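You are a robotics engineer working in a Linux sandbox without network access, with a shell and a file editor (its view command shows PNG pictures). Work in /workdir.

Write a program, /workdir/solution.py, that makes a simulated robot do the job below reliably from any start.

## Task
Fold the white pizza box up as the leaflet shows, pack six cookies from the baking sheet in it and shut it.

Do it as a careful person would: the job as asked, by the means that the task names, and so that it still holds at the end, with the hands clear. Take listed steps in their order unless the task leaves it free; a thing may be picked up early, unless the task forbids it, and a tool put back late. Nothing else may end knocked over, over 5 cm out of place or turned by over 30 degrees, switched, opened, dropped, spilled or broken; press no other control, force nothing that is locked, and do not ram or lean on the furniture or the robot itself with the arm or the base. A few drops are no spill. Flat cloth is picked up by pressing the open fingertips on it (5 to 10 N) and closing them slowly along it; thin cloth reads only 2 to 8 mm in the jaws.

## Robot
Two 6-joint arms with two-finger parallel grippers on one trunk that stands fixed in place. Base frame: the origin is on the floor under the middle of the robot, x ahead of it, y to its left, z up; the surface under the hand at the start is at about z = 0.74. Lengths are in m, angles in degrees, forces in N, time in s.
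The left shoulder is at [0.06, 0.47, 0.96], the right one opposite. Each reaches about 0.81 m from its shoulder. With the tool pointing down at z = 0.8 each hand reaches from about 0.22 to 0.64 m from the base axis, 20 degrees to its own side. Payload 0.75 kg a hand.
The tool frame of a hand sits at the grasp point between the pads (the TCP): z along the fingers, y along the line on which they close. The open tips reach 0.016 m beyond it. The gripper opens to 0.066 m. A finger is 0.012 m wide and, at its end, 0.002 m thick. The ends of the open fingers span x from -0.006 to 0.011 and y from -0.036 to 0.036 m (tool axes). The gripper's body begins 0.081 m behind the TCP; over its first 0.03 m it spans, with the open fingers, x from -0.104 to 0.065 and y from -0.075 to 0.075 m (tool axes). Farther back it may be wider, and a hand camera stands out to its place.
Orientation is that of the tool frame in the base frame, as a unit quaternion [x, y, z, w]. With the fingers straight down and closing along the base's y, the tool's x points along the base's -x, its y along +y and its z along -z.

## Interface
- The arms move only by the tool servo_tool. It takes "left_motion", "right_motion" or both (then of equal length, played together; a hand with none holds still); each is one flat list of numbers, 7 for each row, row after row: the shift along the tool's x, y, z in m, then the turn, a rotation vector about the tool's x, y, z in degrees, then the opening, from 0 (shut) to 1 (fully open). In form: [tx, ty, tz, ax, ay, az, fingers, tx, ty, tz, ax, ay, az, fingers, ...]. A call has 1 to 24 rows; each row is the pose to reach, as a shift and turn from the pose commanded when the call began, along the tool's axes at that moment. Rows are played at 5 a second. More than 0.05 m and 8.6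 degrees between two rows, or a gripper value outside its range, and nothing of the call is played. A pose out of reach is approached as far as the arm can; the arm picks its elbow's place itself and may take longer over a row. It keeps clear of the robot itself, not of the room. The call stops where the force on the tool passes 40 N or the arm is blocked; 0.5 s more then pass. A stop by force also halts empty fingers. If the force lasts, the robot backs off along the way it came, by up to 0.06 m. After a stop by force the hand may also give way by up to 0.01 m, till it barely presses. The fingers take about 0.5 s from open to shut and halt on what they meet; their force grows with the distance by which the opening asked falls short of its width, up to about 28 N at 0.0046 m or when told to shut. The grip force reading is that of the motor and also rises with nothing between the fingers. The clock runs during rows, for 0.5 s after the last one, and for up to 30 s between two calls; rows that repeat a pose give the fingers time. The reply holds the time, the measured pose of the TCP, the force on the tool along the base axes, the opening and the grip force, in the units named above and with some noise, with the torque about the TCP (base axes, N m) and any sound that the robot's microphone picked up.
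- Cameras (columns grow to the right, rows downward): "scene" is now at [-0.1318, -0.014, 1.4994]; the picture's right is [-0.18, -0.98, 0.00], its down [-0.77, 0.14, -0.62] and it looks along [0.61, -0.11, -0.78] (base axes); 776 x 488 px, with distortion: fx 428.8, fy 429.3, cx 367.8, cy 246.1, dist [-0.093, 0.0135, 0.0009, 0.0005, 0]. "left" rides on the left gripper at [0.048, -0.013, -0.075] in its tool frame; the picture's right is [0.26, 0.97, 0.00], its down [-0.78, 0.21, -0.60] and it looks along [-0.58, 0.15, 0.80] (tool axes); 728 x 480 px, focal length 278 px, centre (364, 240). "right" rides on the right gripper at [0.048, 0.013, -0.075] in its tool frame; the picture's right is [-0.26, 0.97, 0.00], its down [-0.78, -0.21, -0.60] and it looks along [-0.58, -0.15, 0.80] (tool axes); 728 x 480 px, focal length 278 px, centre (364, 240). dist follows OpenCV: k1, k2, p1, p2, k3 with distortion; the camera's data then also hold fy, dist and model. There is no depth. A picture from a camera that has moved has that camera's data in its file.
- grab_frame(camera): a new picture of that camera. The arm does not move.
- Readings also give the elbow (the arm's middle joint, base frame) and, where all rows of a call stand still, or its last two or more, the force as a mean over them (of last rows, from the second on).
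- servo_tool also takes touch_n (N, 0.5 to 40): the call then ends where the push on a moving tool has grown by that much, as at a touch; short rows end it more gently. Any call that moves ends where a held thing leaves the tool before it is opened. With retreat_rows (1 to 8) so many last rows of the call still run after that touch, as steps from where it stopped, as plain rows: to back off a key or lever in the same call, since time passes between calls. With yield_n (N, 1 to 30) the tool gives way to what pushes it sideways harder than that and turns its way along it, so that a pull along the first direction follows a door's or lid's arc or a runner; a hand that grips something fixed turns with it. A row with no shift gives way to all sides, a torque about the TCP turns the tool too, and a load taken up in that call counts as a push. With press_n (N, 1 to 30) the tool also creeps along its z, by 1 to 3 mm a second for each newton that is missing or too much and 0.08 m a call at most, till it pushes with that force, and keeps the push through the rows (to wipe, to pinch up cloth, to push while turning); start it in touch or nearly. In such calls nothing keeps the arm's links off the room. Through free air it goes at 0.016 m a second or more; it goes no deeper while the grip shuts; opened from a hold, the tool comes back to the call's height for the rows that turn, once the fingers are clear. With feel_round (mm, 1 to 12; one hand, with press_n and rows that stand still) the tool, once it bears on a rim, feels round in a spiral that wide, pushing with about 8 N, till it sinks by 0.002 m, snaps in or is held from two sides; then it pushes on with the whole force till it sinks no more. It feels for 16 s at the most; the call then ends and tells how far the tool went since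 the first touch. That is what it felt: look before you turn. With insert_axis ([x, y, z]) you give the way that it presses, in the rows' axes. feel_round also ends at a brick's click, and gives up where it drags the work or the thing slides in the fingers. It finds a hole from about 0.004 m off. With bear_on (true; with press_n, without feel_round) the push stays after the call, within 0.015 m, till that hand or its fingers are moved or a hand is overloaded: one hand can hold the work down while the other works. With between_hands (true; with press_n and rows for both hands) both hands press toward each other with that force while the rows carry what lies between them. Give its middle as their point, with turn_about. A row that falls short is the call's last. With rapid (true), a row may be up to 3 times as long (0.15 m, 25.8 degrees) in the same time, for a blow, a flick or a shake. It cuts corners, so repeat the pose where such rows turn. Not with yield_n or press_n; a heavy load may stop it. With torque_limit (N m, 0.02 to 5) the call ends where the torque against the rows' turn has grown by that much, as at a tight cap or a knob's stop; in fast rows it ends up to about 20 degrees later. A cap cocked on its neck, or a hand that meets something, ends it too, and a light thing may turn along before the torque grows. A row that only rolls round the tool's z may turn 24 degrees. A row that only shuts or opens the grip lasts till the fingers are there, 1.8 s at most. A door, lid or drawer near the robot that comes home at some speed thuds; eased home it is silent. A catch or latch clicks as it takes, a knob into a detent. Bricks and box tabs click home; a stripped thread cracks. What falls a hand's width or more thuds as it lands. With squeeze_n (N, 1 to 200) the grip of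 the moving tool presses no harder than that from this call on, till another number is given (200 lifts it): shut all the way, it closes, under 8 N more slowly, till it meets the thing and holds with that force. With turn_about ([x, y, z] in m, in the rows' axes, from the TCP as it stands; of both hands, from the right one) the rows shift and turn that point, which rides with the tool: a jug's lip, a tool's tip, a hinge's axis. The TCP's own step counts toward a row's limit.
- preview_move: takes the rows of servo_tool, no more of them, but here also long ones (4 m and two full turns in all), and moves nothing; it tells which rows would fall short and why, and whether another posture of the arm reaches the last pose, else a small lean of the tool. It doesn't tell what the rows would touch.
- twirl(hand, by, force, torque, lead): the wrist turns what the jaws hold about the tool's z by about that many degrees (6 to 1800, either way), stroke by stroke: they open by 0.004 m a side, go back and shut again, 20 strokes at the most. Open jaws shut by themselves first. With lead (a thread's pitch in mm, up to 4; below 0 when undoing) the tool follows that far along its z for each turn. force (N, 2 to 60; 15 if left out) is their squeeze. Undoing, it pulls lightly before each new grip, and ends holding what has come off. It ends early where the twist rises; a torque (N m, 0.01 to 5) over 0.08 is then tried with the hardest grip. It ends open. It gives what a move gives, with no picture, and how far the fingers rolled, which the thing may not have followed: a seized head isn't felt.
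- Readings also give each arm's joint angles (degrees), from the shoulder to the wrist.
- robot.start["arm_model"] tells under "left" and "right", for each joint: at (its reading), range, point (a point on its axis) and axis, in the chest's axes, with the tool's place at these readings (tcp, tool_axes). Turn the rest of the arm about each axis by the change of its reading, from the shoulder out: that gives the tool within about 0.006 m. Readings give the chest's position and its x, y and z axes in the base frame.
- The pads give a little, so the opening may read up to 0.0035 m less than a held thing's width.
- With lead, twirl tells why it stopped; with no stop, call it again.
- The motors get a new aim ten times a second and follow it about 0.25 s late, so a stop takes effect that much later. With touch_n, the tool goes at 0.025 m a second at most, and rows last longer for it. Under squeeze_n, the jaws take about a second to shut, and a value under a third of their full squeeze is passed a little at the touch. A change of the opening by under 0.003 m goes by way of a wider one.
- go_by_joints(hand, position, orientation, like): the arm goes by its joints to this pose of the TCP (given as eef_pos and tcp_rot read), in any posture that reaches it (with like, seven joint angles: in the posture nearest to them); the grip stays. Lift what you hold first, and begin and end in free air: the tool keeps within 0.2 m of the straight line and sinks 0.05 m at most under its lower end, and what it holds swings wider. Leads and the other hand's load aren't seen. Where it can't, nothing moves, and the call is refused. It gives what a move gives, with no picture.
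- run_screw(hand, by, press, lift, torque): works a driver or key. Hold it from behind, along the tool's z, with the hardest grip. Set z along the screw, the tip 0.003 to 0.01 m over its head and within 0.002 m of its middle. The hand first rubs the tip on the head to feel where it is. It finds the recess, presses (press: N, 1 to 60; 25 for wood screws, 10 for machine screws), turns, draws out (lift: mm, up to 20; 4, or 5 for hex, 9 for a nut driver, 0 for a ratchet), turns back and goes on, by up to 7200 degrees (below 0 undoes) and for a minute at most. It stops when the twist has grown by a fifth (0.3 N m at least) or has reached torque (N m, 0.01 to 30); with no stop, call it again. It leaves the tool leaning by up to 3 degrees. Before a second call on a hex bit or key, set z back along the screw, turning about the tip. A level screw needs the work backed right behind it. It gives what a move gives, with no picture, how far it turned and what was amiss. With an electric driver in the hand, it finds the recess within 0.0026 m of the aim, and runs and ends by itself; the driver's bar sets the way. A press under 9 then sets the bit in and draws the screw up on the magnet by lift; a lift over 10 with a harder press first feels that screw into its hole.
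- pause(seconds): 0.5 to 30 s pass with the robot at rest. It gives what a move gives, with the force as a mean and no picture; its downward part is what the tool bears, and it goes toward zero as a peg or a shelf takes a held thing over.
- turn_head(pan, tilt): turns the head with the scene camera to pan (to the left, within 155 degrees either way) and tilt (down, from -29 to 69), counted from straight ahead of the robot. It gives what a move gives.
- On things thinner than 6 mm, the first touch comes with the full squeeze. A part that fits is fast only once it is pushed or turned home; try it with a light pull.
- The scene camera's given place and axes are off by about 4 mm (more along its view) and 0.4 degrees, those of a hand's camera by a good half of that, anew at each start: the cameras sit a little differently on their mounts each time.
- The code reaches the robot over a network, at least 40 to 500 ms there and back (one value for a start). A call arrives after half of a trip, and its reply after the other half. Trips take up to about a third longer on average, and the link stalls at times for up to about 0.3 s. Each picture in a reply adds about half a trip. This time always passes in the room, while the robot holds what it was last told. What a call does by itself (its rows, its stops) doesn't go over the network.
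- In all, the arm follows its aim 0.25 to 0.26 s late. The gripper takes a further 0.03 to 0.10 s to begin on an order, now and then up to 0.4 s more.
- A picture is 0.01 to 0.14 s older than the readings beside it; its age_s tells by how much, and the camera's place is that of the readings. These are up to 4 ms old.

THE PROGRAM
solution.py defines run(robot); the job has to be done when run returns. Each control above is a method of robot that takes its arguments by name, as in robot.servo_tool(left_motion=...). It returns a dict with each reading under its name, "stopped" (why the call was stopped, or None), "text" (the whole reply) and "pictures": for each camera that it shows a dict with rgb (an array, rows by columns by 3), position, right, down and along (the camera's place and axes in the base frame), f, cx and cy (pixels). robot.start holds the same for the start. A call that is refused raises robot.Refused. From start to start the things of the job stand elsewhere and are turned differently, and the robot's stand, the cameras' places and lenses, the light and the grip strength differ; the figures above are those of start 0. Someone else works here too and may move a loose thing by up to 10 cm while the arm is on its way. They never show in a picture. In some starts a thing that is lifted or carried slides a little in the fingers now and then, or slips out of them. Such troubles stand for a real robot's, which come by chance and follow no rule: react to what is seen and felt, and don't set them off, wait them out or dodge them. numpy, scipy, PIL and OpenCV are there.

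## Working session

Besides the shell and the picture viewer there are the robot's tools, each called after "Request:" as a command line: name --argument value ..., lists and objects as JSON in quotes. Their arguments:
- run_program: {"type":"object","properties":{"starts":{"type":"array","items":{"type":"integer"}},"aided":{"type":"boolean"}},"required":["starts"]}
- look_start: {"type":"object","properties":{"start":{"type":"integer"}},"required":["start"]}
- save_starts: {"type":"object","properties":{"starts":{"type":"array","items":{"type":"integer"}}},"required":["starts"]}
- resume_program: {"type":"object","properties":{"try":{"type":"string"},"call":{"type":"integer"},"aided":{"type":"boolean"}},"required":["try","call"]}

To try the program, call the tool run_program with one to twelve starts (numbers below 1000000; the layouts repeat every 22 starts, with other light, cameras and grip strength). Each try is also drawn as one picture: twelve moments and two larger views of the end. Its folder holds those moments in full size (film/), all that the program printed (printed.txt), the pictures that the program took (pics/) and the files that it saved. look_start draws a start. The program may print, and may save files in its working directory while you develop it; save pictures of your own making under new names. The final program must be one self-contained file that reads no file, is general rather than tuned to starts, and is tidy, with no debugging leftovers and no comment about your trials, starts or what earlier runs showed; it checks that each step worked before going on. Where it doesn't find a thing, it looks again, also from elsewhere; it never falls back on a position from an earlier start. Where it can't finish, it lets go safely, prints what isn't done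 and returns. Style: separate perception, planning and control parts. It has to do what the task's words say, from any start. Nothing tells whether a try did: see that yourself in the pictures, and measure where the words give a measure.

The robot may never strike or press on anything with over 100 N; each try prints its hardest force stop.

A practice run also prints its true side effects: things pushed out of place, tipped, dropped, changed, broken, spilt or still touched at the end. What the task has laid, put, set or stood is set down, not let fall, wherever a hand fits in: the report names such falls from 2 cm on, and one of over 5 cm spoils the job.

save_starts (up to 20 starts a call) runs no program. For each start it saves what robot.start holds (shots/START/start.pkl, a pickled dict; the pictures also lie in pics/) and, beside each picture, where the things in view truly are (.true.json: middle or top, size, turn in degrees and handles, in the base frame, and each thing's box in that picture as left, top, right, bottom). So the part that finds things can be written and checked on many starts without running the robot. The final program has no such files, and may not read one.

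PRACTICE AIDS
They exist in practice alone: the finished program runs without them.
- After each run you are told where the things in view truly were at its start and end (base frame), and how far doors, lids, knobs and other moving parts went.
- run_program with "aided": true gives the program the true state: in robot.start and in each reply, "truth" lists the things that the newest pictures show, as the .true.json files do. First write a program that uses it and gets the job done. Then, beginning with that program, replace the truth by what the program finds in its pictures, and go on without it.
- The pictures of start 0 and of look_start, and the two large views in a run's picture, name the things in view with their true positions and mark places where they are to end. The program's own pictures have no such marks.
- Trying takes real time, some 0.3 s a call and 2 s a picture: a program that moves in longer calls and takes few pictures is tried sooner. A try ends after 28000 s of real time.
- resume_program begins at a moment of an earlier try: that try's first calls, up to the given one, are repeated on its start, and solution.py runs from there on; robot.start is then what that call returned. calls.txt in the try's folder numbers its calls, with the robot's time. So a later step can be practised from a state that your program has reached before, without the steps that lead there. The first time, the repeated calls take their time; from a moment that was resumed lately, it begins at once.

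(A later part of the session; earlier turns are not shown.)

```bash
cd /workdir; ls runs | tail -8; ls runs/058*; cat lg2; cat mon2.py; cat dry2.py
```

```text
057_start17
057_start4
058_start0
058_start10
058_start12
058_start14
058_start21
058_start4
runs/058_start0:
calls.txt
film
film.png
k0006.pkl
k0009.pkl
k0012.pkl
k0015.pkl
k0018.pkl
k0022.pkl
k0029.pkl
k0032.pkl
k0036.pkl
k0040.pkl
k0044.pkl
k0048.pkl
k0055.pkl
k0066.pkl
k0077.pkl
k0086.pkl
k0096.pkl
k0106.pkl
k0109.pkl
k0118.pkl
k0121.pkl
k0127.pkl
k0130.pkl
k0141.pkl
k0151.pkl
k0161.pkl
k0171.pkl
k0174.pkl
k0183.pkl
k0187.pkl
k0192.pkl
k0202.pkl
k0205.pkl
k0215.pkl
k0220.pkl
k0226.pkl
k0230.pkl
k0239.pkl
k0242.pkl
k0251.pkl
k0254.pkl
k0260.pkl
k0263.pkl
k0271.pkl
k0274.pkl
k0280.pkl
k0283.pkl
k0292.pkl
k0295.pkl
k0301.pkl
k0304.pkl
k0313.pkl
k0316.pkl
k0322.pkl
k0325.pkl
k0334.pkl
log.txt
p0004s.jpg
p0006s.jpg
p0007r.jpg
p0009s.jpg
p0010r.jpg
p0012s.jpg
p0013r.jpg
p0015s.jpg
p0016r.jpg
p0018s.jpg
p0019r.jpg
p0021s.jpg
p0022r.jpg
p0029s.jpg
p0030l.jpg
p0032s.jpg
p0033l.jpg
p0036s.jpg
p0037l.jpg
p0040s.jpg
p0041l.jpg
p0044s.jpg
p0045l.jpg
p0047s.jpg
p0048l.jpg
p0054s.jpg
p0055r.jpg
p0065s.jpg
p0066r.jpg
p0076s.jpg
p0077r.jpg
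p0085s.jpg
p0086r.jpg
p0095s.jpg
p0096r.jpg
p0105s.jpg
p0106r.jpg
p0108s.jpg
p0109r.jpg
p0117s.jpg
p0118r.jpg
p0120s.jpg
p0121r.jpg
p0126s.jpg
p0127r.jpg
p0129s.jpg
p0130r.jpg
p0140s.jpg
p0141r.jpg
p0150s.jpg
p0151r.jpg
p0160s.jpg
p0161r.jpg
p0170s.jpg
p0171r.jpg
p0173s.jpg
p0174r.jpg
p0182s.jpg
p0183r.jpg
p0186s.jpg
p0187l.jpg
p0191s.jpg
p0192r.jpg
p0201s.jpg
p0202r.jpg
p0204s.jpg
p0205r.jpg
p0214s.jpg
p0215r.jpg
p0219s.jpg
p0220r.jpg
p0225s.jpg
p0226r.jpg
p0229s.jpg
p0230r.jpg
p0238s.jpg
p0239r.jpg
p0241s.jpg
p0242r.jpg
p0250s.jpg
p0251r.jpg
p0253s.jpg
p0254r.jpg
p0259s.jpg
p0260r.jpg
p0262s.jpg
p0263r.jpg
p0270s.jpg
p0271r.jpg
p0273s.jpg
p0274r.jpg
p0279s.jpg
p0280r.jpg
p0282s.jpg
p0283r.jpg
p0291s.jpg
p0292r.jpg
p0294s.jpg
p0295r.jpg
p0300s.jpg
p0301r.jpg
p0303s.jpg
p0304r.jpg
p0312s.jpg
p0313r.jpg
p0315s.jpg
p0316r.jpg
p0321s.jpg
p0322r.jpg
p0324s.jpg
p0325r.jpg
p0333s.jpg
p0334r.jpg
pics
printed.txt
solution.py

runs/058_start10:
calls.txt
film
film.png
k0006.pkl
k0009.pkl
k0012.pkl
k0015.pkl
k0018.pkl
k0023.pkl
k0029.pkl
k0032.pkl
k0035.pkl
k0038.pkl
k0042.pkl
k0049.pkl
k0060.pkl
k0070.pkl
k0080.pkl
k0089.pkl
k0099.pkl
k0108.pkl
k0111.pkl
k0120.pkl
k0123.pkl
k0134.pkl
k0145.pkl
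k0156.pkl
k0159.pkl
k0166.pkl
k0169.pkl
k0180.pkl
k0191.pkl
k0194.pkl
k0201.pkl
k0204.pkl
k0214.pkl
k0224.pkl
k0235.pkl
k0238.pkl
k0245.pkl
k0248.pkl
k0259.pkl
k0270.pkl
k0280.pkl
k0291.pkl
k0302.pkl
k0307.pkl
k0308.pkl
k0309.pkl
log.txt
p0004s.jpg
p0006s.jpg
p0007r.jpg
p0009s.jpg
p0010r.jpg
p0012s.jpg
p0013r.jpg
p0015s.jpg
p0016r.jpg
p0018s.jpg
p0019r.jpg
p0022s.jpg
p0023r.jpg
p0029s.jpg
p0030l.jpg
p0032s.jpg
p0033l.jpg
p0035s.jpg
p0036l.jpg
p0038s.jpg
p0039l.jpg
p0041s.jpg
p0042l.jpg
p0048s.jpg
p0049r.jpg
p0059s.jpg
p0060r.jpg
p0069s.jpg
p0070r.jpg
p0079s.jpg
p0080r.jpg
p0088s.jpg
p0089r.jpg
p0098s.jpg
p0099r.jpg
p0107s.jpg
p0108r.jpg
p0110s.jpg
p0111r.jpg
p0119s.jpg
p0120r.jpg
p0122s.jpg
p0123r.jpg
p0133s.jpg
p0134r.jpg
p0144s.jpg
p0145r.jpg
p0155s.jpg
p0156r.jpg
p0158s.jpg
p0159r.jpg
p0165s.jpg
p0166r.jpg
p0168s.jpg
p0169r.jpg
p0179s.jpg
p0180r.jpg
p0190s.jpg
p0191r.jpg
p0193s.jpg
p0194r.jpg
p0200s.jpg
p0201r.jpg
p0203s.jpg
p0204r.jpg
p0213s.jpg
p0214r.jpg
p0223s.jpg
p0224r.jpg
p0234s.jpg
p0235r.jpg
p0237s.jpg
p0238r.jpg
p0244s.jpg
p0245r.jpg
p0247s.jpg
p0248r.jpg
p0258s.jpg
p0259r.jpg
p0269s.jpg
p0270r.jpg
p0279s.jpg
p0280r.jpg
p0290s.jpg
p0291r.jpg
p0301s.jpg
p0302r.jpg
p0307s.jpg
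p0308s.jpg
p0309s.jpg
pics
printed.txt
solution.py

runs/058_start12:
calls.txt
film
film.png
k0006.pkl
k0009.pkl
k0012.pkl
k0015.pkl
k0018.pkl
k0022.pkl
k0028.pkl
k0031.pkl
k0036.pkl
k0040.pkl
k0044.pkl
k0051.pkl
k0056.pkl
k0059.pkl
k0070.pkl
k0081.pkl
k0092.pkl
k0103.pkl
k0114.pkl
k0123.pkl
k0133.pkl
k0142.pkl
k0145.pkl
k0153.pkl
k0156.pkl
k0163.pkl
k0166.pkl
k0177.pkl
k0187.pkl
k0197.pkl
k0207.pkl
k0210.pkl
k0219.pkl
k0223.pkl
k0228.pkl
k0238.pkl
k0243.pkl
k0250.pkl
k0254.pkl
k0259.pkl
k0269.pkl
k0274.pkl
k0281.pkl
k0285.pkl
k0295.pkl
k0298.pkl
k0305.pkl
k0308.pkl
k0317.pkl
k0320.pkl
k0326.pkl
k0329.pkl
k0337.pkl
k0340.pkl
k0346.pkl
k0349.pkl
k0357.pkl
k0360.pkl
k0367.pkl
k0370.pkl
k0379.pkl
k0382.pkl
k0389.pkl
k0392.pkl
k0401.pkl
k0404.pkl
k0417.pkl
k0421.pkl
k0425.pkl
k0428.pkl
k0442.pkl
k0445.pkl
k0450.pkl
k0453.pkl
k0465.pkl
k0468.pkl
k0472.pkl
k0475.pkl
k0485.pkl
k0488.pkl
k0499.pkl
k0503.pkl
k0510.pkl
k0513.pkl
k0524.pkl
k0535.pkl
k0544.pkl
k0554.pkl
k0557.pkl
k0569.pkl
k0578.pkl
k0588.pkl
k0591.pkl
k0602.pkl
k0612.pkl
k0621.pkl
k0624.pkl
k0633.pkl
k0635.pkl
k0646.pkl
k0654.pkl
k0665.pkl
k0673.pkl
k0683.pkl
k0691.pkl
k0701.pkl
k0709.pkl
k0720.pkl
k0728.pkl
k0739.pkl
k0747.pkl
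k0758.pkl
k0766.pkl
k0777.pkl
k0785.pkl
k0794.pkl
k0802.pkl
k0813.pkl
k0821.pkl
k0832.pkl
k0840.pkl
k0843.pkl
k0849.pkl
k0859.pkl
k0920.pkl
k0924.pkl
k0984.pkl
k0988.pkl
k1051.pkl
k1055.pkl
k1118.pkl
log.txt
p0004s.jpg
p0006s.jpg
p0007r.jpg
p0009s.jpg
p0010r.jpg
p0012s.jpg
p0013r.jpg
p0015s.jpg
p0016r.jpg
p0018s.jpg
p0019r.jpg
p0021s.jpg
p0022r.jpg
p0028s.jpg
p0029l.jpg
p0031s.jpg
p0032l.jpg
p0036s.jpg
p0037l.jpg
p0040s.jpg
p0041l.jpg
p0043s.jpg
p0044l.jpg
p0050s.jpg
p0051r.jpg
p0055s.jpg
p0056r.jpg
p0058s.jpg
p0059r.jpg
p0069s.jpg
p0070r.jpg
p0080s.jpg
p0081r.jpg
p0091s.jpg
p0092r.jpg
p0102s.jpg
p0103r.jpg
p0113s.jpg
p0114r.jpg
p0122s.jpg
p0123r.jpg
p0132s.jpg
p0133r.jpg
p0141s.jpg
p0142r.jpg
p0144s.jpg
p0145r.jpg
p0152s.jpg
p0153r.jpg
p0155s.jpg
p0156r.jpg
p0162s.jpg
p0163r.jpg
p0165s.jpg
p0166r.jpg
p0176s.jpg
p0177r.jpg
p0186s.jpg
p0187r.jpg
p0196s.jpg
p0197r.jpg
p0206s.jpg
p0207r.jpg
p0209s.jpg
p0210r.jpg
p0218s.jpg
p0219r.jpg
p0222s.jpg
p0223l.jpg
p0227s.jpg
p0228r.jpg
p0237s.jpg
p0238r.jpg
p0242s.jpg
p0243r.jpg
p0249s.jpg
p0250r.jpg
p0253s.jpg
p0254l.jpg
p0258s.jpg
p0259r.jpg
p0268s.jpg
p0269r.jpg
p0273s.jpg
p0274r.jpg
p0280s.jpg
p0281r.jpg
p0284s.jpg
p0285r.jpg
p0294s.jpg
p0295r.jpg
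p0297s.jpg
p0298r.jpg
p0304s.jpg
p0305r.jpg
p0307s.jpg
p0308r.jpg
p0316s.jpg
p0317r.jpg
p0319s.jpg
p0320r.jpg
p0325s.jpg
p0326r.jpg
p0328s.jpg
p0329r.jpg
p0336s.jpg
p0337r.jpg
p0339s.jpg
p0340r.jpg
p0345s.jpg
p0346r.jpg
p0348s.jpg
p0349r.jpg
p0356s.jpg
p0357r.jpg
p0359s.jpg
p0360r.jpg
p0366s.jpg
p0367r.jpg
p0369s.jpg
p0370r.jpg
p0378s.jpg
p0379r.jpg
p0381s.jpg
p0382r.jpg
p0388s.jpg
p0389r.jpg
p0391s.jpg
p0392r.jpg
p0400s.jpg
p0401r.jpg
p0403s.jpg
p0404r.jpg
p0416s.jpg
p0417l.jpg
p0420s.jpg
p0421r.jpg
p0425s.jpg
p0427s.jpg
p0428l.jpg
p0442s.jpg
p0444s.jpg
p0445r.jpg
p0450s.jpg
p0452s.jpg
p0453l.jpg
p0465s.jpg
p0467s.jpg
p0468r.jpg
p0472s.jpg
p0474s.jpg
p0475l.jpg
p0484s.jpg
p0485r.jpg
p0487s.jpg
p0488r.jpg
p0498s.jpg
p0499l.jpg
p0502s.jpg
p0503r.jpg
p0509s.jpg
p0510r.jpg
p0512s.jpg
p0513r.jpg
p0523s.jpg
p0524r.jpg
p0534s.jpg
p0535r.jpg
p0543s.jpg
p0544r.jpg
p0553s.jpg
p0554r.jpg
p0556s.jpg
p0557r.jpg
p0568s.jpg
p0569r.jpg
p0577s.jpg
p0578r.jpg
p0587s.jpg
p0588r.jpg
p0590s.jpg
p0591r.jpg
p0601s.jpg
p0602r.jpg
p0611s.jpg
p0612r.jpg
p0620s.jpg
p0621r.jpg
p0623s.jpg
p0624r.jpg
p0632s.jpg
p0633r.jpg
p0635s.jpg
p0637l.jpg
p0645s.jpg
p0646l.jpg
p0654s.jpg
p0656r.jpg
p0664s.jpg
p0665r.jpg
p0673s.jpg
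p0675l.jpg
p0682s.jpg
p0683l.jpg
p0691s.jpg
p0693r.jpg
p0700s.jpg
p0701r.jpg
p0709s.jpg
p0711l.jpg
p0719s.jpg
p0720l.jpg
p0728s.jpg
p0730r.jpg
p0738s.jpg
p0739r.jpg
p0747s.jpg
p0749l.jpg
p0757s.jpg
p0758l.jpg
p0766s.jpg
p0768r.jpg
p0776s.jpg
p0777r.jpg
p0785s.jpg
p0787l.jpg
p0793s.jpg
p0794l.jpg
p0802s.jpg
p0804r.jpg
p0812s.jpg
p0813r.jpg
p0821s.jpg
p0823l.jpg
p0831s.jpg
p0832l.jpg
p0840s.jpg
p0842s.jpg
p0843l.jpg
p0848s.jpg
p0849r.jpg
p0859s.jpg
p0862s.jpg
p0864s.jpg
p0866s.jpg
p0868s.jpg
p0870s.jpg
p0871l.jpg
p0873s.jpg
p0874l.jpg
p0876s.jpg
p0877l.jpg
p0879s.jpg
p0880l.jpg
p0882s.jpg
p0883l.jpg
p0885s.jpg
p0886l.jpg
p0888s.jpg
p0889l.jpg
p0891s.jpg
p0892l.jpg
p0894s.jpg
p0895l.jpg
p0897s.jpg
p0898l.jpg
p0900s.jpg
p0901l.jpg
p0903s.jpg
p0904l.jpg
p0906s.jpg
p0907l.jpg
p0909s.jpg
p0910l.jpg
p0913s.jpg
p0914l.jpg
p0916s.jpg
p0917l.jpg
p0920s.jpg
p0923s.jpg
p0924l.jpg
p0929s.jpg
p0931s.jpg
p0933s.jpg
p0935s.jpg
p0937s.jpg
p0938l.jpg
p0940s.jpg
p0941l.jpg
p0943s.jpg
p0944l.jpg
p0946s.jpg
p0947l.jpg
p0949s.jpg
p0950l.jpg
p0952s.jpg
p0953l.jpg
p0955s.jpg
p0956l.jpg
p0958s.jpg
p0959l.jpg
p0961s.jpg
p0962l.jpg
p0964s.jpg
p0965l.jpg
p0967s.jpg
p0968l.jpg
p0970s.jpg
p0971l.jpg
p0973s.jpg
p0974l.jpg
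p0977s.jpg
p0978l.jpg
p0980s.jpg
p0981l.jpg
p0984s.jpg
p0987s.jpg
p0988l.jpg
p0993s.jpg
p0995s.jpg
p0997s.jpg
p0999s.jpg
p1001s.jpg
p1002l.jpg
p1004s.jpg
p1005l.jpg
p1007s.jpg
p1008l.jpg
p1010s.jpg
p1011l.jpg
p1013s.jpg
p1014l.jpg
p1016s.jpg
p1017l.jpg
p1019s.jpg
p1020l.jpg
p1022s.jpg
p1023l.jpg
p1025s.jpg
p1026l.jpg
p1028s.jpg
p1029l.jpg
p1031s.jpg
p1032l.jpg
p1034s.jpg
p1035l.jpg
p1037s.jpg
p1038l.jpg
p1040s.jpg
p1041l.jpg
p1044s.jpg
p1045l.jpg
p1047s.jpg
p1048l.jpg
p1051s.jpg
p1054s.jpg
p1055l.jpg
p1060s.jpg
p1062s.jpg
p1064s.jpg
p1066s.jpg
p1068s.jpg
p1069l.jpg
p1071s.jpg
p1072l.jpg
p1074s.jpg
p1075l.jpg
p1077s.jpg
p1078l.jpg
p1080s.jpg
p1081l.jpg
p1083s.jpg
p1084l.jpg
p1086s.jpg
p1087l.jpg
p1089s.jpg
p1090l.jpg
p1092s.jpg
p1093l.jpg
p1095s.jpg
p1096l.jpg
p1098s.jpg
p1099l.jpg
p1101s.jpg
p1102l.jpg
p1104s.jpg
p1105l.jpg
p1107s.jpg
p1108l.jpg
p1111s.jpg
p1112l.jpg
p1114s.jpg
p1115l.jpg
p1118s.jpg
pics
printed.txt
solution.py

runs/058_start14:
calls.txt
film
film.png
k0006.pkl
k0009.pkl
k0012.pkl
k0015.pkl
k0018.pkl
k0022.pkl
k0026.pkl
k0032.pkl
k0035.pkl
k0038.pkl
k0041.pkl
k0045.pkl
k0052.pkl
k0063.pkl
k0074.pkl
k0085.pkl
k0096.pkl
k0106.pkl
k0117.pkl
k0128.pkl
k0138.pkl
k0148.pkl
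k0158.pkl
k0169.pkl
k0179.pkl
k0190.pkl
k0201.pkl
k0212.pkl
k0223.pkl
log.txt
p0004s.jpg
p0006s.jpg
p0007r.jpg
p0009s.jpg
p0010r.jpg
p0012s.jpg
p0013r.jpg
p0015s.jpg
p0016r.jpg
p0018s.jpg
p0019r.jpg
p0022s.jpg
p0023r.jpg
p0025s.jpg
p0026r.jpg
p0032s.jpg
p0033l.jpg
p0035s.jpg
p0036l.jpg
p0038s.jpg
p0039l.jpg
p0041s.jpg
p0042l.jpg
p0044s.jpg
p0045l.jpg
p0051s.jpg
p0052r.jpg
p0062s.jpg
p0063r.jpg
p0073s.jpg
p0074r.jpg
p0084s.jpg
p0085r.jpg
p0095s.jpg
p0096r.jpg
p0105s.jpg
p0106r.jpg
p0116s.jpg
p0117r.jpg
p0127s.jpg
p0128r.jpg
p0137s.jpg
p0138r.jpg
p0147s.jpg
p0148r.jpg
p0157s.jpg
p0158r.jpg
p0168s.jpg
p0169r.jpg
p0178s.jpg
p0179r.jpg
p0189s.jpg
p0190r.jpg
p0200s.jpg
p0201r.jpg
p0211s.jpg
p0212r.jpg
p0222s.jpg
p0223r.jpg
pics
printed.txt
solution.py

runs/058_start21:
calls.txt
film
film.png
k0006.pkl
k0009.pkl
k0012.pkl
k0015.pkl
k0018.pkl
k0023.pkl
k0029.pkl
k0032.pkl
k0035.pkl
k0038.pkl
k0042.pkl
k0047.pkl
k0054.pkl
k0065.pkl
k0075.pkl
k0085.pkl
k0095.pkl
k0098.pkl
k0107.pkl
k0110.pkl
k0121.pkl
k0131.pkl
k0140.pkl
k0150.pkl
k0153.pkl
k0162.pkl
k0166.pkl
k0171.pkl
k0181.pkl
k0186.pkl
k0193.pkl
k0197.pkl
k0202.pkl
k0212.pkl
k0217.pkl
k0227.pkl
k0230.pkl
k0240.pkl
k0243.pkl
k0256.pkl
k0260.pkl
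k0267.pkl
k0271.pkl
k0276.pkl
k0279.pkl
k0291.pkl
k0294.pkl
k0299.pkl
k0302.pkl
k0314.pkl
k0317.pkl
k0322.pkl
k0325.pkl
k0337.pkl
k0340.pkl
k0347.pkl
k0351.pkl
k0356.pkl
k0359.pkl
k0375.pkl
k0378.pkl
k0383.pkl
k0386.pkl
k0402.pkl
k0405.pkl
k0410.pkl
k0414.pkl
k0428.pkl
k0431.pkl
k0436.pkl
k0439.pkl
k0454.pkl
k0457.pkl
k0462.pkl
k0465.pkl
k0480.pkl
log.txt
p0004s.jpg
p0006s.jpg
p0007r.jpg
p0009s.jpg
p0010r.jpg
p0012s.jpg
p0013r.jpg
p0015s.jpg
p0016r.jpg
p0018s.jpg
p0019r.jpg
p0022s.jpg
p0023r.jpg
p0029s.jpg
p0030l.jpg
p0032s.jpg
p0033l.jpg
p0035s.jpg
p0036l.jpg
p0038s.jpg
p0039l.jpg
p0042s.jpg
p0043l.jpg
p0046s.jpg
p0047l.jpg
p0053s.jpg
p0054r.jpg
p0064s.jpg
p0065r.jpg
p0074s.jpg
p0075r.jpg
p0084s.jpg
p0085r.jpg
p0094s.jpg
p0095r.jpg
p0097s.jpg
p0098r.jpg
p0106s.jpg
p0107r.jpg
p0109s.jpg
p0110r.jpg
p0120s.jpg
p0121r.jpg
p0130s.jpg
p0131r.jpg
p0139s.jpg
p0140r.jpg
p0149s.jpg
p0150r.jpg
p0152s.jpg
p0153r.jpg
p0161s.jpg
p0162r.jpg
p0165s.jpg
p0166l.jpg
p0170s.jpg
p0171r.jpg
p0180s.jpg
p0181r.jpg
p0185s.jpg
p0186r.jpg
p0192s.jpg
p0193r.jpg
p0196s.jpg
p0197l.jpg
p0201s.jpg
p0202r.jpg
p0211s.jpg
p0212r.jpg
p0216s.jpg
p0217r.jpg
p0226s.jpg
p0227r.jpg
p0229s.jpg
p0230r.jpg
p0239s.jpg
p0240r.jpg
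p0242s.jpg
p0243r.jpg
p0255s.jpg
p0256l.jpg
p0259s.jpg
p0260r.jpg
p0266s.jpg
p0267r.jpg
p0270s.jpg
p0271r.jpg
p0276s.jpg
p0278s.jpg
p0279l.jpg
p0291s.jpg
p0293s.jpg
p0294r.jpg
p0299s.jpg
p0301s.jpg
p0302l.jpg
p0314s.jpg
p0316s.jpg
p0317r.jpg
p0322s.jpg
p0324s.jpg
p0325l.jpg
p0337s.jpg
p0339s.jpg
p0340r.jpg
p0346s.jpg
p0347r.jpg
p0350s.jpg
p0351r.jpg
p0356s.jpg
p0358s.jpg
p0359l.jpg
p0375s.jpg
p0377s.jpg
p0378r.jpg
p0383s.jpg
p0385s.jpg
p0386l.jpg
p0402s.jpg
p0404s.jpg
p0405r.jpg
p0410s.jpg
p0413s.jpg
p0414l.jpg
p0428s.jpg
p0430s.jpg
p0431r.jpg
p0436s.jpg
p0438s.jpg
p0439l.jpg
p0454s.jpg
p0456s.jpg
p0457r.jpg
p0462s.jpg
p0464s.jpg
p0465l.jpg
p0480s.jpg
pics
printed.txt
solution.py

runs/058_start4:
calls.txt
film
film.png
k0006.pkl
k0009.pkl
k0012.pkl
k0015.pkl
k0018.pkl
k0022.pkl
k0028.pkl
k0031.pkl
k0036.pkl
k0040.pkl
k0044.pkl
k0051.pkl
k0056.pkl
k0059.pkl
k0069.pkl
k0078.pkl
k0087.pkl
k0097.pkl
k0100.pkl
k0109.pkl
k0112.pkl
k0118.pkl
k0121.pkl
k0132.pkl
k0142.pkl
k0151.pkl
k0161.pkl
k0164.pkl
k0173.pkl
k0177.pkl
k0184.pkl
k0187.pkl
k0192.pkl
k0202.pkl
k0207.pkl
k0214.pkl
k0218.pkl
k0223.pkl
k0232.pkl
k0237.pkl
k0243.pkl
k0247.pkl
k0257.pkl
k0261.pkl
k0267.pkl
k0270.pkl
k0280.pkl
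k0283.pkl
k0296.pkl
k0300.pkl
k0305.pkl
k0308.pkl
k0331.pkl
k0334.pkl
k0343.pkl
k0346.pkl
k0351.pkl
k0354.pkl
k0368.pkl
k0371.pkl
k0376.pkl
k0379.pkl
k0393.pkl
k0396.pkl
k0402.pkl
k0405.pkl
k0410.pkl
k0413.pkl
k0428.pkl
k0431.pkl
k0436.pkl
k0439.pkl
k0461.pkl
k0464.pkl
k0475.pkl
k0479.pkl
k0484.pkl
k0487.pkl
k0492.pkl
k0495.pkl
k0502.pkl
k0507.pkl
log.txt
p0004s.jpg
p0006s.jpg
p0007r.jpg
p0009s.jpg
p0010r.jpg
p0012s.jpg
p0013r.jpg
p0015s.jpg
p0016r.jpg
p0018s.jpg
p0019r.jpg
p0021s.jpg
p0022r.jpg
p0028s.jpg
p0029l.jpg
p0031s.jpg
p0032l.jpg
p0036s.jpg
p0037l.jpg
p0040s.jpg
p0041l.jpg
p0043s.jpg
p0044l.jpg
p0050s.jpg
p0051r.jpg
p0055s.jpg
p0056r.jpg
p0058s.jpg
p0059r.jpg
p0068s.jpg
p0069r.jpg
p0077s.jpg
p0078r.jpg
p0086s.jpg
p0087r.jpg
p0096s.jpg
p0097r.jpg
p0099s.jpg
p0100r.jpg
p0108s.jpg
p0109r.jpg
p0111s.jpg
p0112r.jpg
p0117s.jpg
p0118r.jpg
p0120s.jpg
p0121r.jpg
p0131s.jpg
p0132r.jpg
p0141s.jpg
p0142r.jpg
p0150s.jpg
p0151r.jpg
p0160s.jpg
p0161r.jpg
p0163s.jpg
p0164r.jpg
p0172s.jpg
p0173r.jpg
p0176s.jpg
p0177l.jpg
p0184s.jpg
p0186s.jpg
p0187l.jpg
p0191s.jpg
p0192r.jpg
p0201s.jpg
p0202r.jpg
p0206s.jpg
p0207r.jpg
p0213s.jpg
p0214r.jpg
p0217s.jpg
p0218l.jpg
p0222s.jpg
p0223r.jpg
p0231s.jpg
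p0232r.jpg
p0236s.jpg
p0237r.jpg
p0242s.jpg
p0243r.jpg
p0246s.jpg
p0247l.jpg
p0256s.jpg
p0257l.jpg
p0260s.jpg
p0261r.jpg
p0266s.jpg
p0267r.jpg
p0269s.jpg
p0270r.jpg
p0279s.jpg
p0280r.jpg
p0282s.jpg
p0283r.jpg
p0295s.jpg
p0296l.jpg
p0299s.jpg
p0300r.jpg
p0305s.jpg
p0307s.jpg
p0308l.jpg
p0330s.jpg
p0331r.jpg
p0333s.jpg
p0334r.jpg
p0343s.jpg
p0345s.jpg
p0346r.jpg
p0351s.jpg
p0353s.jpg
p0354l.jpg
p0368s.jpg
p0370s.jpg
p0371r.jpg
p0376s.jpg
p0378s.jpg
p0379l.jpg
p0393s.jpg
p0395s.jpg
p0396r.jpg
p0401s.jpg
p0402r.jpg
p0404s.jpg
p0405r.jpg
p0410s.jpg
p0412s.jpg
p0413l.jpg
p0428s.jpg
p0430s.jpg
p0431r.jpg
p0436s.jpg
p0438s.jpg
p0439l.jpg
p0460s.jpg
p0461r.jpg
p0463s.jpg
p0464r.jpg
p0474s.jpg
p0475l.jpg
p0478s.jpg
p0479r.jpg
p0484s.jpg
p0486s.jpg
p0487l.jpg
p0492s.jpg
p0494s.jpg
p0495l.jpg
p0501s.jpg
p0502l.jpg
p0507s.jpg
pics
printed.txt
solution.py
#!/bin/bash
# lg2 RUN from_time to_time
for f in $(ls -d /workdir/runs/$1); do echo "== $f"; awk -v a=${2:-0} -v b=${3:-99999} '$1>=a && $1<=b' $f/log.txt | grep -v "${4:-seat rise\|sight [rl] \|^ *[0-9]*     \[}" | sed -E 's/stopped in //; s/\(the readings.*//; s/; the commanded.*//; s/ +/ /g; s/folding the //' | cut -c1-130; done
import sys,cv2,numpy as np,glob
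# mon2.py RUN COLS SCALE crop(x,y,w,h|-) names
run=sorted(glob.glob('/workdir/runs/'+sys.argv[1]))[-1];cols=int(sys.argv[2]);sc=float(sys.argv[3]);ims=[]
crop=None if sys.argv[4]=='-' else list(map(int,sys.argv[4].split(',')))
for n in sys.argv[5:]:
    fs=glob.glob(f'{run}/p{int(n):04d}?.jpg') if n.isdigit() else sorted(glob.glob(f'{run}/{n}'))
    for f in fs:
        im=cv2.imread(f);W,H=(crop[2:] if crop else (728,480))
        if crop and f[-5]=='s': im=im[crop[1]:crop[1]+H,crop[0]:crop[0]+W]
        im=cv2.resize(im,(int(W*sc),int(H*sc)),interpolation=cv2.INTER_AREA if im.shape[1]>W*sc else cv2.INTER_CUBIC)
        cv2.putText(im,f.split('/')[-1][:-4],(4,16),0,0.55,(0,255,255),2);ims.append(im)
ims+=[ims[0]*0]*(-len(ims)%cols)
cv2.imwrite('/workdir/v/a.png',np.vstack([np.hstack(ims[i:i+cols]) for i in range(0,len(ims),cols)]))
import sys,inspect;sys.path.insert(0,'/workdir')
from pt import *
import job
SN={v:k for k,v in SH.items()};OUT=[]
def move(a,poses,step=.03,swing=7,hold=1,**k):
    r=a.rows_for(poses,step,swing);x=r[-1];a.parked=False;a.commanded=x[:2];a.opening,a.aimed,a.drift,a.press,a.lever=x[2:];T[0]+=.2*(len(r)+hold)+.9
T=[0];rd=Arm.angles
Arm.move=move;Arm.angles=lambda a:a.aimed if hasattr(a,'aimed') else rd(a);Arm.width=lambda a:.066 if not hasattr(a,'opening') else .049 if a.opening>.03 else .002
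def shut(a,s=200,o=0.): a.move([a.aim()._replace(opening=o)]);return a.width()
Arm.shut=shut;Link.call=lambda *a,**k:0;Eyes.hand_view=lambda *a:None;Eyes.cookies_near=lambda e,v,top,s:[top];Eyes.count_cookies=lambda *a:0
Eyes.look=lambda e,*a,**k:Sighting(e.box,[None,None],{},1);Eyes.sight=lambda e,arm:e.sights.append(Sight(arm,0,0,0));Eyes.calibrate=lambda e:0
def after(name,fx):
    f=getattr(Job,name)
    def g(j,*a): r=f(j,*a);fx(j,*a);return r
    setattr(Job,name,g)
def bend(j,**k): j.eyes.box=j.box.bent({SH.get(n,n):v for n,v in k.items()})
after('stroke',lambda j,arm,l,n:bend(j,**{n:6 if l.angle<3 else 26 if l.angle<12 else .6*(l.stroke(-1.7,125,l.most_roll(arm))[2][-1]-14)}))
after('overbend',lambda j,p,n:bend(j,**{n:.6*p.option[2]}));after('flatten',lambda j,n:bend(j,**{n:95}));after('scoop_front',lambda j:bend(j,fw=43))
lg=Arm.let_go
def let_go(a,*x):
    lg(a,*x);f=inspect.currentframe().f_back
    if 'swung' in f.f_locals: bend(f.f_locals['self'],**{f.f_locals['name']:87})
Arm.let_go=let_go
def mc(j,take,top,put,slot): j.eyes.cookies=[c for c in j.eyes.cookies if c is not top]+[j.box.at(*slot)];OUT.append(f'c{take.arm.hand[0]}{take.option[0]}/{put.option[0]}'+(f'!{take.cost:.0f}/{put.cost:.0f}' if max(take.cost,put.cost)>10 else ''))
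after('move_cookie',mc)
ap=Job.approach
def approach(j,plan,*a,**k):
    n=getattr(plan.build,'__name__','pin').replace('_poses','')
    if n!='both_ends' and(plan.cost>10 or plan.arm is j.left and n in('lever','overbend','ear','flatten')): OUT.append(f'{n}{plan.arm.hand[0].upper()}'+(f'!{plan.cost:.0f}' if plan.cost>10 else ''))
    return ap(j,plan,*a,**k)
Job.approach=approach
ar=Job.arrange
def arrange(j,c):
    b=j.box;ar(j,c)
    if j.box is not b:
        OUT.append(f'({j.box.x*1e3:.0f},{j.box.y*1e3:.0f},{j.box.yaw:.0f})')
    if j.planner.crowding(j.box)>8: OUT.append(f'crowd!{j.planner.crowding(j.box):.0f}')
Job.arrange=arrange
pe=Job.persist
def persist(j,what,done,act,tries,*a):
    w=what.replace('folding the ','').rsplit(' ',1)[0]
    if w in SN or what[:4] in('shut','pack') or 'front wall' in what: OUT.append(SN.get(w,what[:4] if what[0]!='f' else 'fw'))
    if what[:4]=='shut': OUT.append(f'{j.planner.closing_cost(j.box):.0f}')
    pe(j,what,done,act,min(tries,10),*a)
Job.persist=persist
job.print=lambda s:OUT.append('['+s[-32:]+']') if s[:4]!='Done' and '['+s[-32:]+']' not in OUT[-3:] else 0
def go(n):
    st=pickle.load(open(f'/workdir/shots/{n}/start.pkl','rb'));TT=[t for cam in('scene','left','right') for t in json.load(open(f'/workdir/shots/{n}/pics/000_{cam}.true.json'))['things']];B=[t for t in TT if t['name']=='white pizza box'][0]
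    st['left_force']=st['right_force']=[0,0,20]
    def find(e):
        c=st['pictures']['scene'];v=View(c,*nominal(c),(.004,.4));e.box=Box(*B['centre'][:2],B['yaw']%360);fit_box([v],e.box,{},vec(12,8,5,3,2,1,1)*MM,play=(1e-4,1e-4,.1));e.white=card_colour(v,e.box)
        e.cookies=[d.top for d in e.discs_on_table(v) if d.on_white>.12];e.table.update(v,e.box,e.white,np.zeros((0,4)),e.cookies);OUT.append(f'({e.box.x*1e3:.0f},{e.box.y*1e3:.0f},{e.box.yaw:.0f})');return True
    Eyes.find_blank=find
    class Rb: start=st
    OUT.clear();T[0]=0;t0=time.time();job.run(Rb);print(n,f'{time.time()-t0:.0f}s/{T[0]:.0f}s',' '.join(OUT),flush=True)
if __name__=='__main__':
    for n in sys.argv[1:]: go(n)
```

View /workdir/start0/pics/000_scene.png

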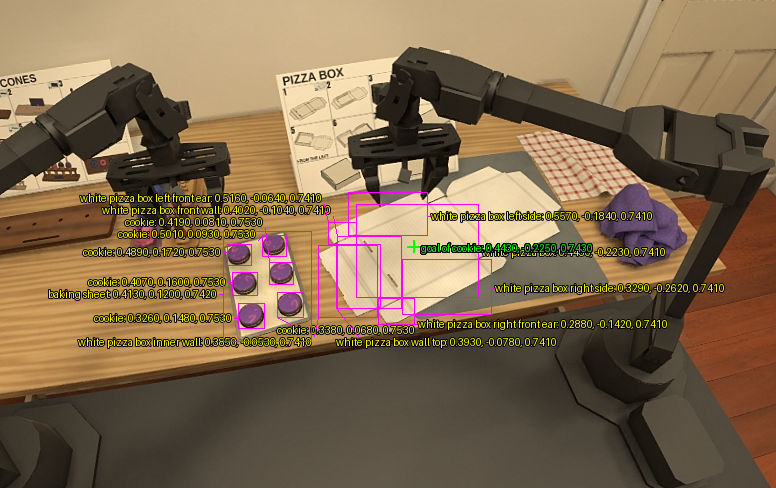

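```bash
cd /workdir; head -40 runs/058_start14/log.txt | cut -c1-150; echo; grep -n "shutting" runs/058_start12/log.txt | head -3; awk '/## shutting/{f=1} f' runs/058_start12/log.txt | head -40 | cut -c1-150
```

```text
   0 /workdir/runs/058_start14 14
   7  blank True (364,-182,148)[-2 1 -1] 6 1
   7 ## calibrating the right arm
  16  look#6 m0.85 (364,-182,148)[-2 1 -1]
  16  sight r True [0.4 -0.1 -0.5 -0.0 0.2 -1.4] [-0.5 0.1 -0.0]
  20  look#9 m0.85 (364,-182,148)[-2 1 -1]
  20  sight r True [0.2 -0.2 -0.3 0.1 0.3 -1.7] [-0.7 -1.8 0.0]
  25  look#12 m0.85 (364,-183,149)[-2 -0 -0]
  25  sight r True [0.0 -0.5 0.3 0.0 0.0 -1.9] [-1.1 -2.9 0.1]
  31  look#15 m0.85 (363,-185,149)[-3 -2 -0]
  31  sight r True [-0.0 -0.6 0.4 -0.2 -0.0 -2.0] [-0.6 -4.6 0.2]
  36  look#18 m0.85 (364,-186,149)[-2 -3 -0]
  36  sight r False [-0.0 -0.6 0.4 -0.2 -0.0 -2.0] [-0.6 -4.6 0.2]
  48  look#22 m0.82 (363,-186,149)[-3 -3 -0]
  48  sight r True [-0.0 -0.1 -0.4 -0.3 0.1 -1.9] [2.5 -1.8 0.2]
  48 ## touching down with the right hand
  48  plan lean r ((0,30,1.5),0,-90) c0
  53  look#26r m0.83 (367,-183,149)[1 -0 -0]
  57  tap r 2.5 [-8 -9 25]
  57     [0.0 0.4 -0.7 -0.3 -0.0 -1.9 0.4 1.0 -1.5 0.1 0.1 0.0] [3.7 -0.6 0.2]
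  59 ## calibrating the left arm
  67  look#32 m0.85 (368,-182,149)[2 1 -0]
  67  sight l True [0.1 0.7 -0.9 -1.4 1.2 -3.1] [2.1 0.9 0.4]
  70  look#35 m0.85 (366,-181,149)[0 2 -0]
  70  sight l True [0.3 1.4 -2.2 -1.7 2.3 -2.8] [1.9 1.2 0.4]
  75  look#38 m0.85 (366,-181,149)[0 2 -0]
  75  sight l True [0.6 0.5 -0.4 -2.1 1.0 -2.5] [1.4 2.0 0.5]
  81  look#41 m0.85 (366,-180,149)[-0 3 0]
  81  sight l True [0.6 0.3 -0.2 -1.9 1.1 -2.4] [0.8 2.6 0.6]
  81 ## touching down with the left hand
  81  plan lean l ((40,-128,1.5),10,180) c1
  85  look#45l m0.85 (366,-180,149)[-0 3 0]
  89  tap l -1.9 [-5 7 15]
  89     [0.6 -0.3 0.6 -2.0 0.9 -2.3 -1.6 0.3 0.4 0.2 0.0 0.0] [0.2 3.5 0.7]
  91 ## folding the left side up
  91  plan lever r (ls,0,-1) c1
 100  look#52r m0.86 (366,-179,149)[-0 5 1]
 105   seat rise -0.1 F24
 116  look#63r m0.85 (372,-180,149)[-1 5 1] ls=0/0
 122   seat rise -0.3 F22

311:1723 ## shutting the lid
420:2233 !! Not done: shutting the lid.
1723 ## shutting the lid
1723  > anchor
1723  plan anchor l (35,0,0) c2
1729  look#843l m0.67 (476,-117,172)[-1 -0 -0] wt=97/90 iw=94/89 rbe=80/85
1735  > raise_lid
1735  plan raise_lid r (45,1) c1
1738  look#849r m0.64 (477,-116,172)[0 1 -0] wt=96/90 iw=93/89 lfe=82/91
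1746   shut r 2.6
1767  look#859 m0.66 (479,-116,172)[-0 2 0] wt=97/90 iw=94/89 bw=27 l=4 rbe=82/89 ls=94/89 lfe=83/90
1767  > sweep_lid
1777    #862 r [-40 344 79] e [0 2 -2] F [0 -0 2] w0 (479,-118,172) l=-1 lf=62 llw=73
1782    #864 r [-37 212 185] e [3 2 -0] F [-1 -1 -3] w0 (479,-118,172) l=3 lf=62 llw=73
1786    #866 r [-42 84 180] e [-2 1 3] F [4 3 -0] w0 (479,-118,172) l=10 lf=62 llw=73
1789    #868 r [-42 32 128] e [-8 4 6] F [8 9 10] w0 (484,-118,174) l=42 lf=62 llw=72
1789  > tuck_lid
1792    #870 l [1 -160 135] e [2 2 3] F [-8 4 -0] w0 (485,-115,175) bw=91 l=41 lf=62 llw=72 rlw=79
1798    #873 l [47 -97 219] e [1 -0 -2] F [-6 6 -0] w41 (485,-115,175) bw=91 l=41 lf=62 llw=72 rlw=78
1803    #876 l [46 -87 145] e [-0 -1 5] F [-7 6 -0] w41 (485,-114,175) bw=91 l=42 lf=63 llw=72 rlw=78
1806    #879 r [-33 90 144] e [4 -5 -7] F [-6 -1 -2] w0 (485,-114,175) bw=77 l=29 lf=63 llw=72 rlw=78
1809    #882 r [38 138 42] e [4 -0 2] F [-1 0 1] w60 (482,-113,173) bw=58 l=24 rlw=78
1812    #885 r [35 118 21] e [0 0 -3] F [4 3 2] w60 (485,-107,172) bw=66 l=24 rlw=78
1814    #888 r [33 119 24] e [-1 -1 -0] F [-5 -1 -4] w60 (485,-105,172) bw=65 l=23 rlw=78
1818    #891 l [48 -74 115] e [-2 0 -3] F [-0 1 2] w41 (485,-105,172) bw=65 l=23
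1822    #894 l [49 -53 84] e [-0 -0 -2] F [3 -5 1] w41 (485,-104,172) bw=65
1824    #897 l [50 -54 72] e [1 0 -1] F [1 -1 2] w41 (485,-104,172) bw=65
1827    #900 l [51 -55 64] e [1 1 1] F [-0 2 2] w41 (485,-104,172) bw=65
1830    #903 l [48 -72 64] e [-1 -2 1] F [-7 6 -3] w41 (485,-104,172) bw=65 l=23
1834    #906 l [50 -74 56] e [0 4 8] F [0 1 8] w40 (485,-103,172) bw=64 l=23
1837    #909 l [48 -70 54] e [-1 7 15] F [7 -4 19] w40 (485,-103,172) bw=64 l=23
1861    #913 l [44 -72 112] e [-3 -9 -22] F [-1 1 -3] w41 (485,-96,172) bw=62 l=23
1864    #916 r [34 158 104] e [2 -0 1] F [-1 -0 -3] w60 (485,-96,172) bw=56 l=23 rlw=78
1874  look#920 m0.57 (484,-94,172)[-1 2 -0] bw=40 l=23/20 lf=90/62 BAD
1874  > anchor
1874  plan anchor l (35,0,0) c2
1886  look#924l m0.64 (484,-95,172)[-1 1 -0] wt=96/90 iw=93/89 rbe=85/94 lfe=85/90 lbe=89/94
1894  > sweep_lid
1897    #929 r [-36 273 184] e [1 -0 1] F [1 -0 1] w16 (485,-97,172) l=20 lf=62 llw=72
1902    #931 r [-37 144 186] e [1 0 -1] F [5 3 -0] w0 (485,-97,172) l=24 lf=62 llw=72
1904    #933 r [-40 64 163] e [-2 1 1] F [6 4 1] w0 (485,-97,172) l=31 lf=62 llw=72 rlw=78
1908    #935 r [-39 32 127] e [-4 3 6] F [7 9 8] w0 (489,-96,173) l=41 lf=62 llw=72
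```

```bash
cd /workdir; sed -n 52,66p runs/058_start14/calls.txt | cut -c1-260; cat pt.py | head -40; cat t28.py | head -60; nproc; free -g
```

```text
52 100.0 s grab_frame
53 101.7 s servo_tool
54 102.8 s servo_tool
55 103.9 s servo_tool
56 105.0 s servo_tool
57 106.5 s servo_tool
58 107.8 s servo_tool
59 113.0 s servo_tool
60 114.9 s servo_tool
61 116.2 s servo_tool
62 116.4 s grab_frame
63 116.8 s grab_frame
64 118.5 s servo_tool
65 119.7 s servo_tool
66 120.7 s servo_tool
import sys,json,pickle,glob,time,re;sys.path.insert(0,'/workdir')
from job import *
np.set_printoptions(precision=2,suppress=True,linewidth=200)
SH={'rs':'right side','ls':'left side','rfe':'right front ear','lfe':'left front ear','rbe':'right back ear','lbe':'left back ear','fw':'front','wt':'rim','iw':'inner','bw':'back','l':'lid','rlw':'right wing','llw':'left wing','lf':'flap'}
def loadpic(f):
    c=json.load(open(f+'.json'));c['rgb']=cv2.imread(f+'.png')[...,::-1].copy();return c
def nominal(c): return np.array(c['position'],float),Rotation.from_matrix(np.array([c['right'],c['down'],c['along']]).T).as_matrix()
def draw(view,box,zoom=2,crop=True):
    im=cv2.resize(view.rgb[...,::-1],None,fx=zoom,fy=zoom,interpolation=cv2.INTER_CUBIC);e=expected_edges(view,box)
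    for p,c,w in zip(e.pixel,e.cut,e.weight): cv2.circle(im,tuple(np.round(((p+.5)*zoom-.5)*8).astype(int)),7,(0,0,255) if c else (0,200,0) if w>.3 else (255,0,0),-1,cv2.LINE_AA,3)
    if crop and len(e.pixel):
        c=np.clip((e.pixel.min(0)+e.pixel.max(0))/2*zoom,[364,240],np.array(im.shape[1::-1])-[364,240]).astype(int);im=im[c[1]-240:c[1]+240,c[0]-364:c[0]+364]
    return im
def sheet(ims,cols,f='v/a.png'):
    ims=[cv2.resize(i,ims[0].shape[1::-1]) for i in ims];ims+=[ims[0]*0]*(-len(ims)%cols);cv2.imwrite('/workdir/'+f,np.vstack([np.hstack(ims[i:i+cols]) for i in range(0,len(ims),cols)]))
def replay(run):
    """yield (name, pic, truth Box, set of fresh angles, camera pose)"""
    import lib,vis
    d=lib.Link.__new__(lib.Link);d.r={};d.seen={};d.now={};X={}
    for l in open(f'/workdir/runs/{run}/log.txt'):
        if l.startswith('calib'):
            w=l.split()
            if w[1] in('left','right'): h=w[1]
            if '[' in l: X[h]=np.array(l[l.index('[')+1:l.index(']')].split(),float)
    n=int(run.split('start')[1]);st=pickle.load(open(f'/workdir/shots/{n}/start.pkl','rb'));b=None
    for f in sorted(glob.glob(f'/workdir/runs/{run}/p[0-9]*.json')):
        f=f[:-5];c=json.load(open(f+'.json'));d.note(c['r'])
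        if 'b' not in d.seen: continue
        b=lib.Box(d) if b is None else b.sync();pose=nominal(c);h={'r':'right','l':'left'}.get(f[-1])
        if h:
            a=lib.Arm.__new__(lib.Arm);a.d=d;a.h=h;a.K=lib.Kin(st,h)
            class C: p,R=pose
            pose=a.cam(a.read(),C,X[h])
        yield f,Box(b.o[0],b.o[1],lib.rv(b.B)[2],{SH[k]:v for k,v in b.ang.items()}),[k for k in d.now if k in SH],pose
from pt import *
rows,G=pickle.load(open('/tmp/rows.pkl','rb'));print(len(rows))
def fit(name,glob_f,per_f=None,pp=1,show=True):
    ng=glob_f(rows[0]).shape[1];npr=per_f(rows[0]).shape[1] if per_f else 0;n=12+npr
    A=np.zeros((len(rows)*6,G*n+ng));y=np.concatenate([d['r'] for d in rows])
    for i,d in enumerate(rows):
        A[6*i:6*i+6,d['g']*n:d['g']*n+12]=d['J'];A[6*i:6*i+6,G*n:]=glob_f(d)
        if per_f: A[6*i:6*i+6,d['g']*n+12:d['g']*n+n]=per_f(d)
    P=np.diag(1/np.r_[np.tile(np.r_[np.repeat([4,4,1.5,.2],3),np.ones(npr)*pp],G),np.ones(ng)*30]**2)
    N=A.T@A+P;x=np.linalg.solve(N,A.T@y);r=(y-A@x).reshape(-1,6)
    ev=(r**2).sum()+x@P@x+np.linalg.slogdet(N)[1]-np.linalg.slogdet(P)[1]
    print(name,'rms',r.std(0).round(2),'ev',round(ev),x[G*n:].round(2) if show else '');return x,r
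Z=lambda d:np.zeros((6,1))
fit('none',Z)
fit('flex',lambda d:d['J'][:,1:5]*d['L'][1:5])
fit('flex+play',lambda d:np.c_[d['J'][:,1:5]*d['L'][1:5],d['J'][:,3:5]*np.tanh(d['L'][3:5]/.01)])
fit('per flex',Z,lambda d:d['J'][:,1:5]*d['L'][1:5],3)
for pp in(.3,1):
  x,r=fit('per scale',Z,lambda d:d['J'][:,:6]*np.radians(d['q']-[30,30,90,0,60,0]),pp)
  fit('per sincos',Z,lambda d:np.c_[d['J'][:,:6]*sin(d['q']),d['J'][:,:6]*cos(d['q'])],pp)
  fit('per sincos2',Z,lambda d:np.c_[d['J'][:,:6]*sin(2*d['q']),d['J'][:,:6]*cos(2*d['q'])],pp)
  fit('flex+per sincos',lambda d:d['J'][:,1:5]*d['L'][1:5],lambda d:np.c_[d['J'][:,:6]*sin(d['q']),d['J'][:,:6]*cos(d['q'])],pp)
fit('per base',Z,lambda d:np.eye(6),2)
fit('cam global',lambda d:d['J'][:,6:])
2
               total        used        free      shared  buff/cache   available
Mem:               3           0           3           0           0           3
Swap:              0           0           0
```

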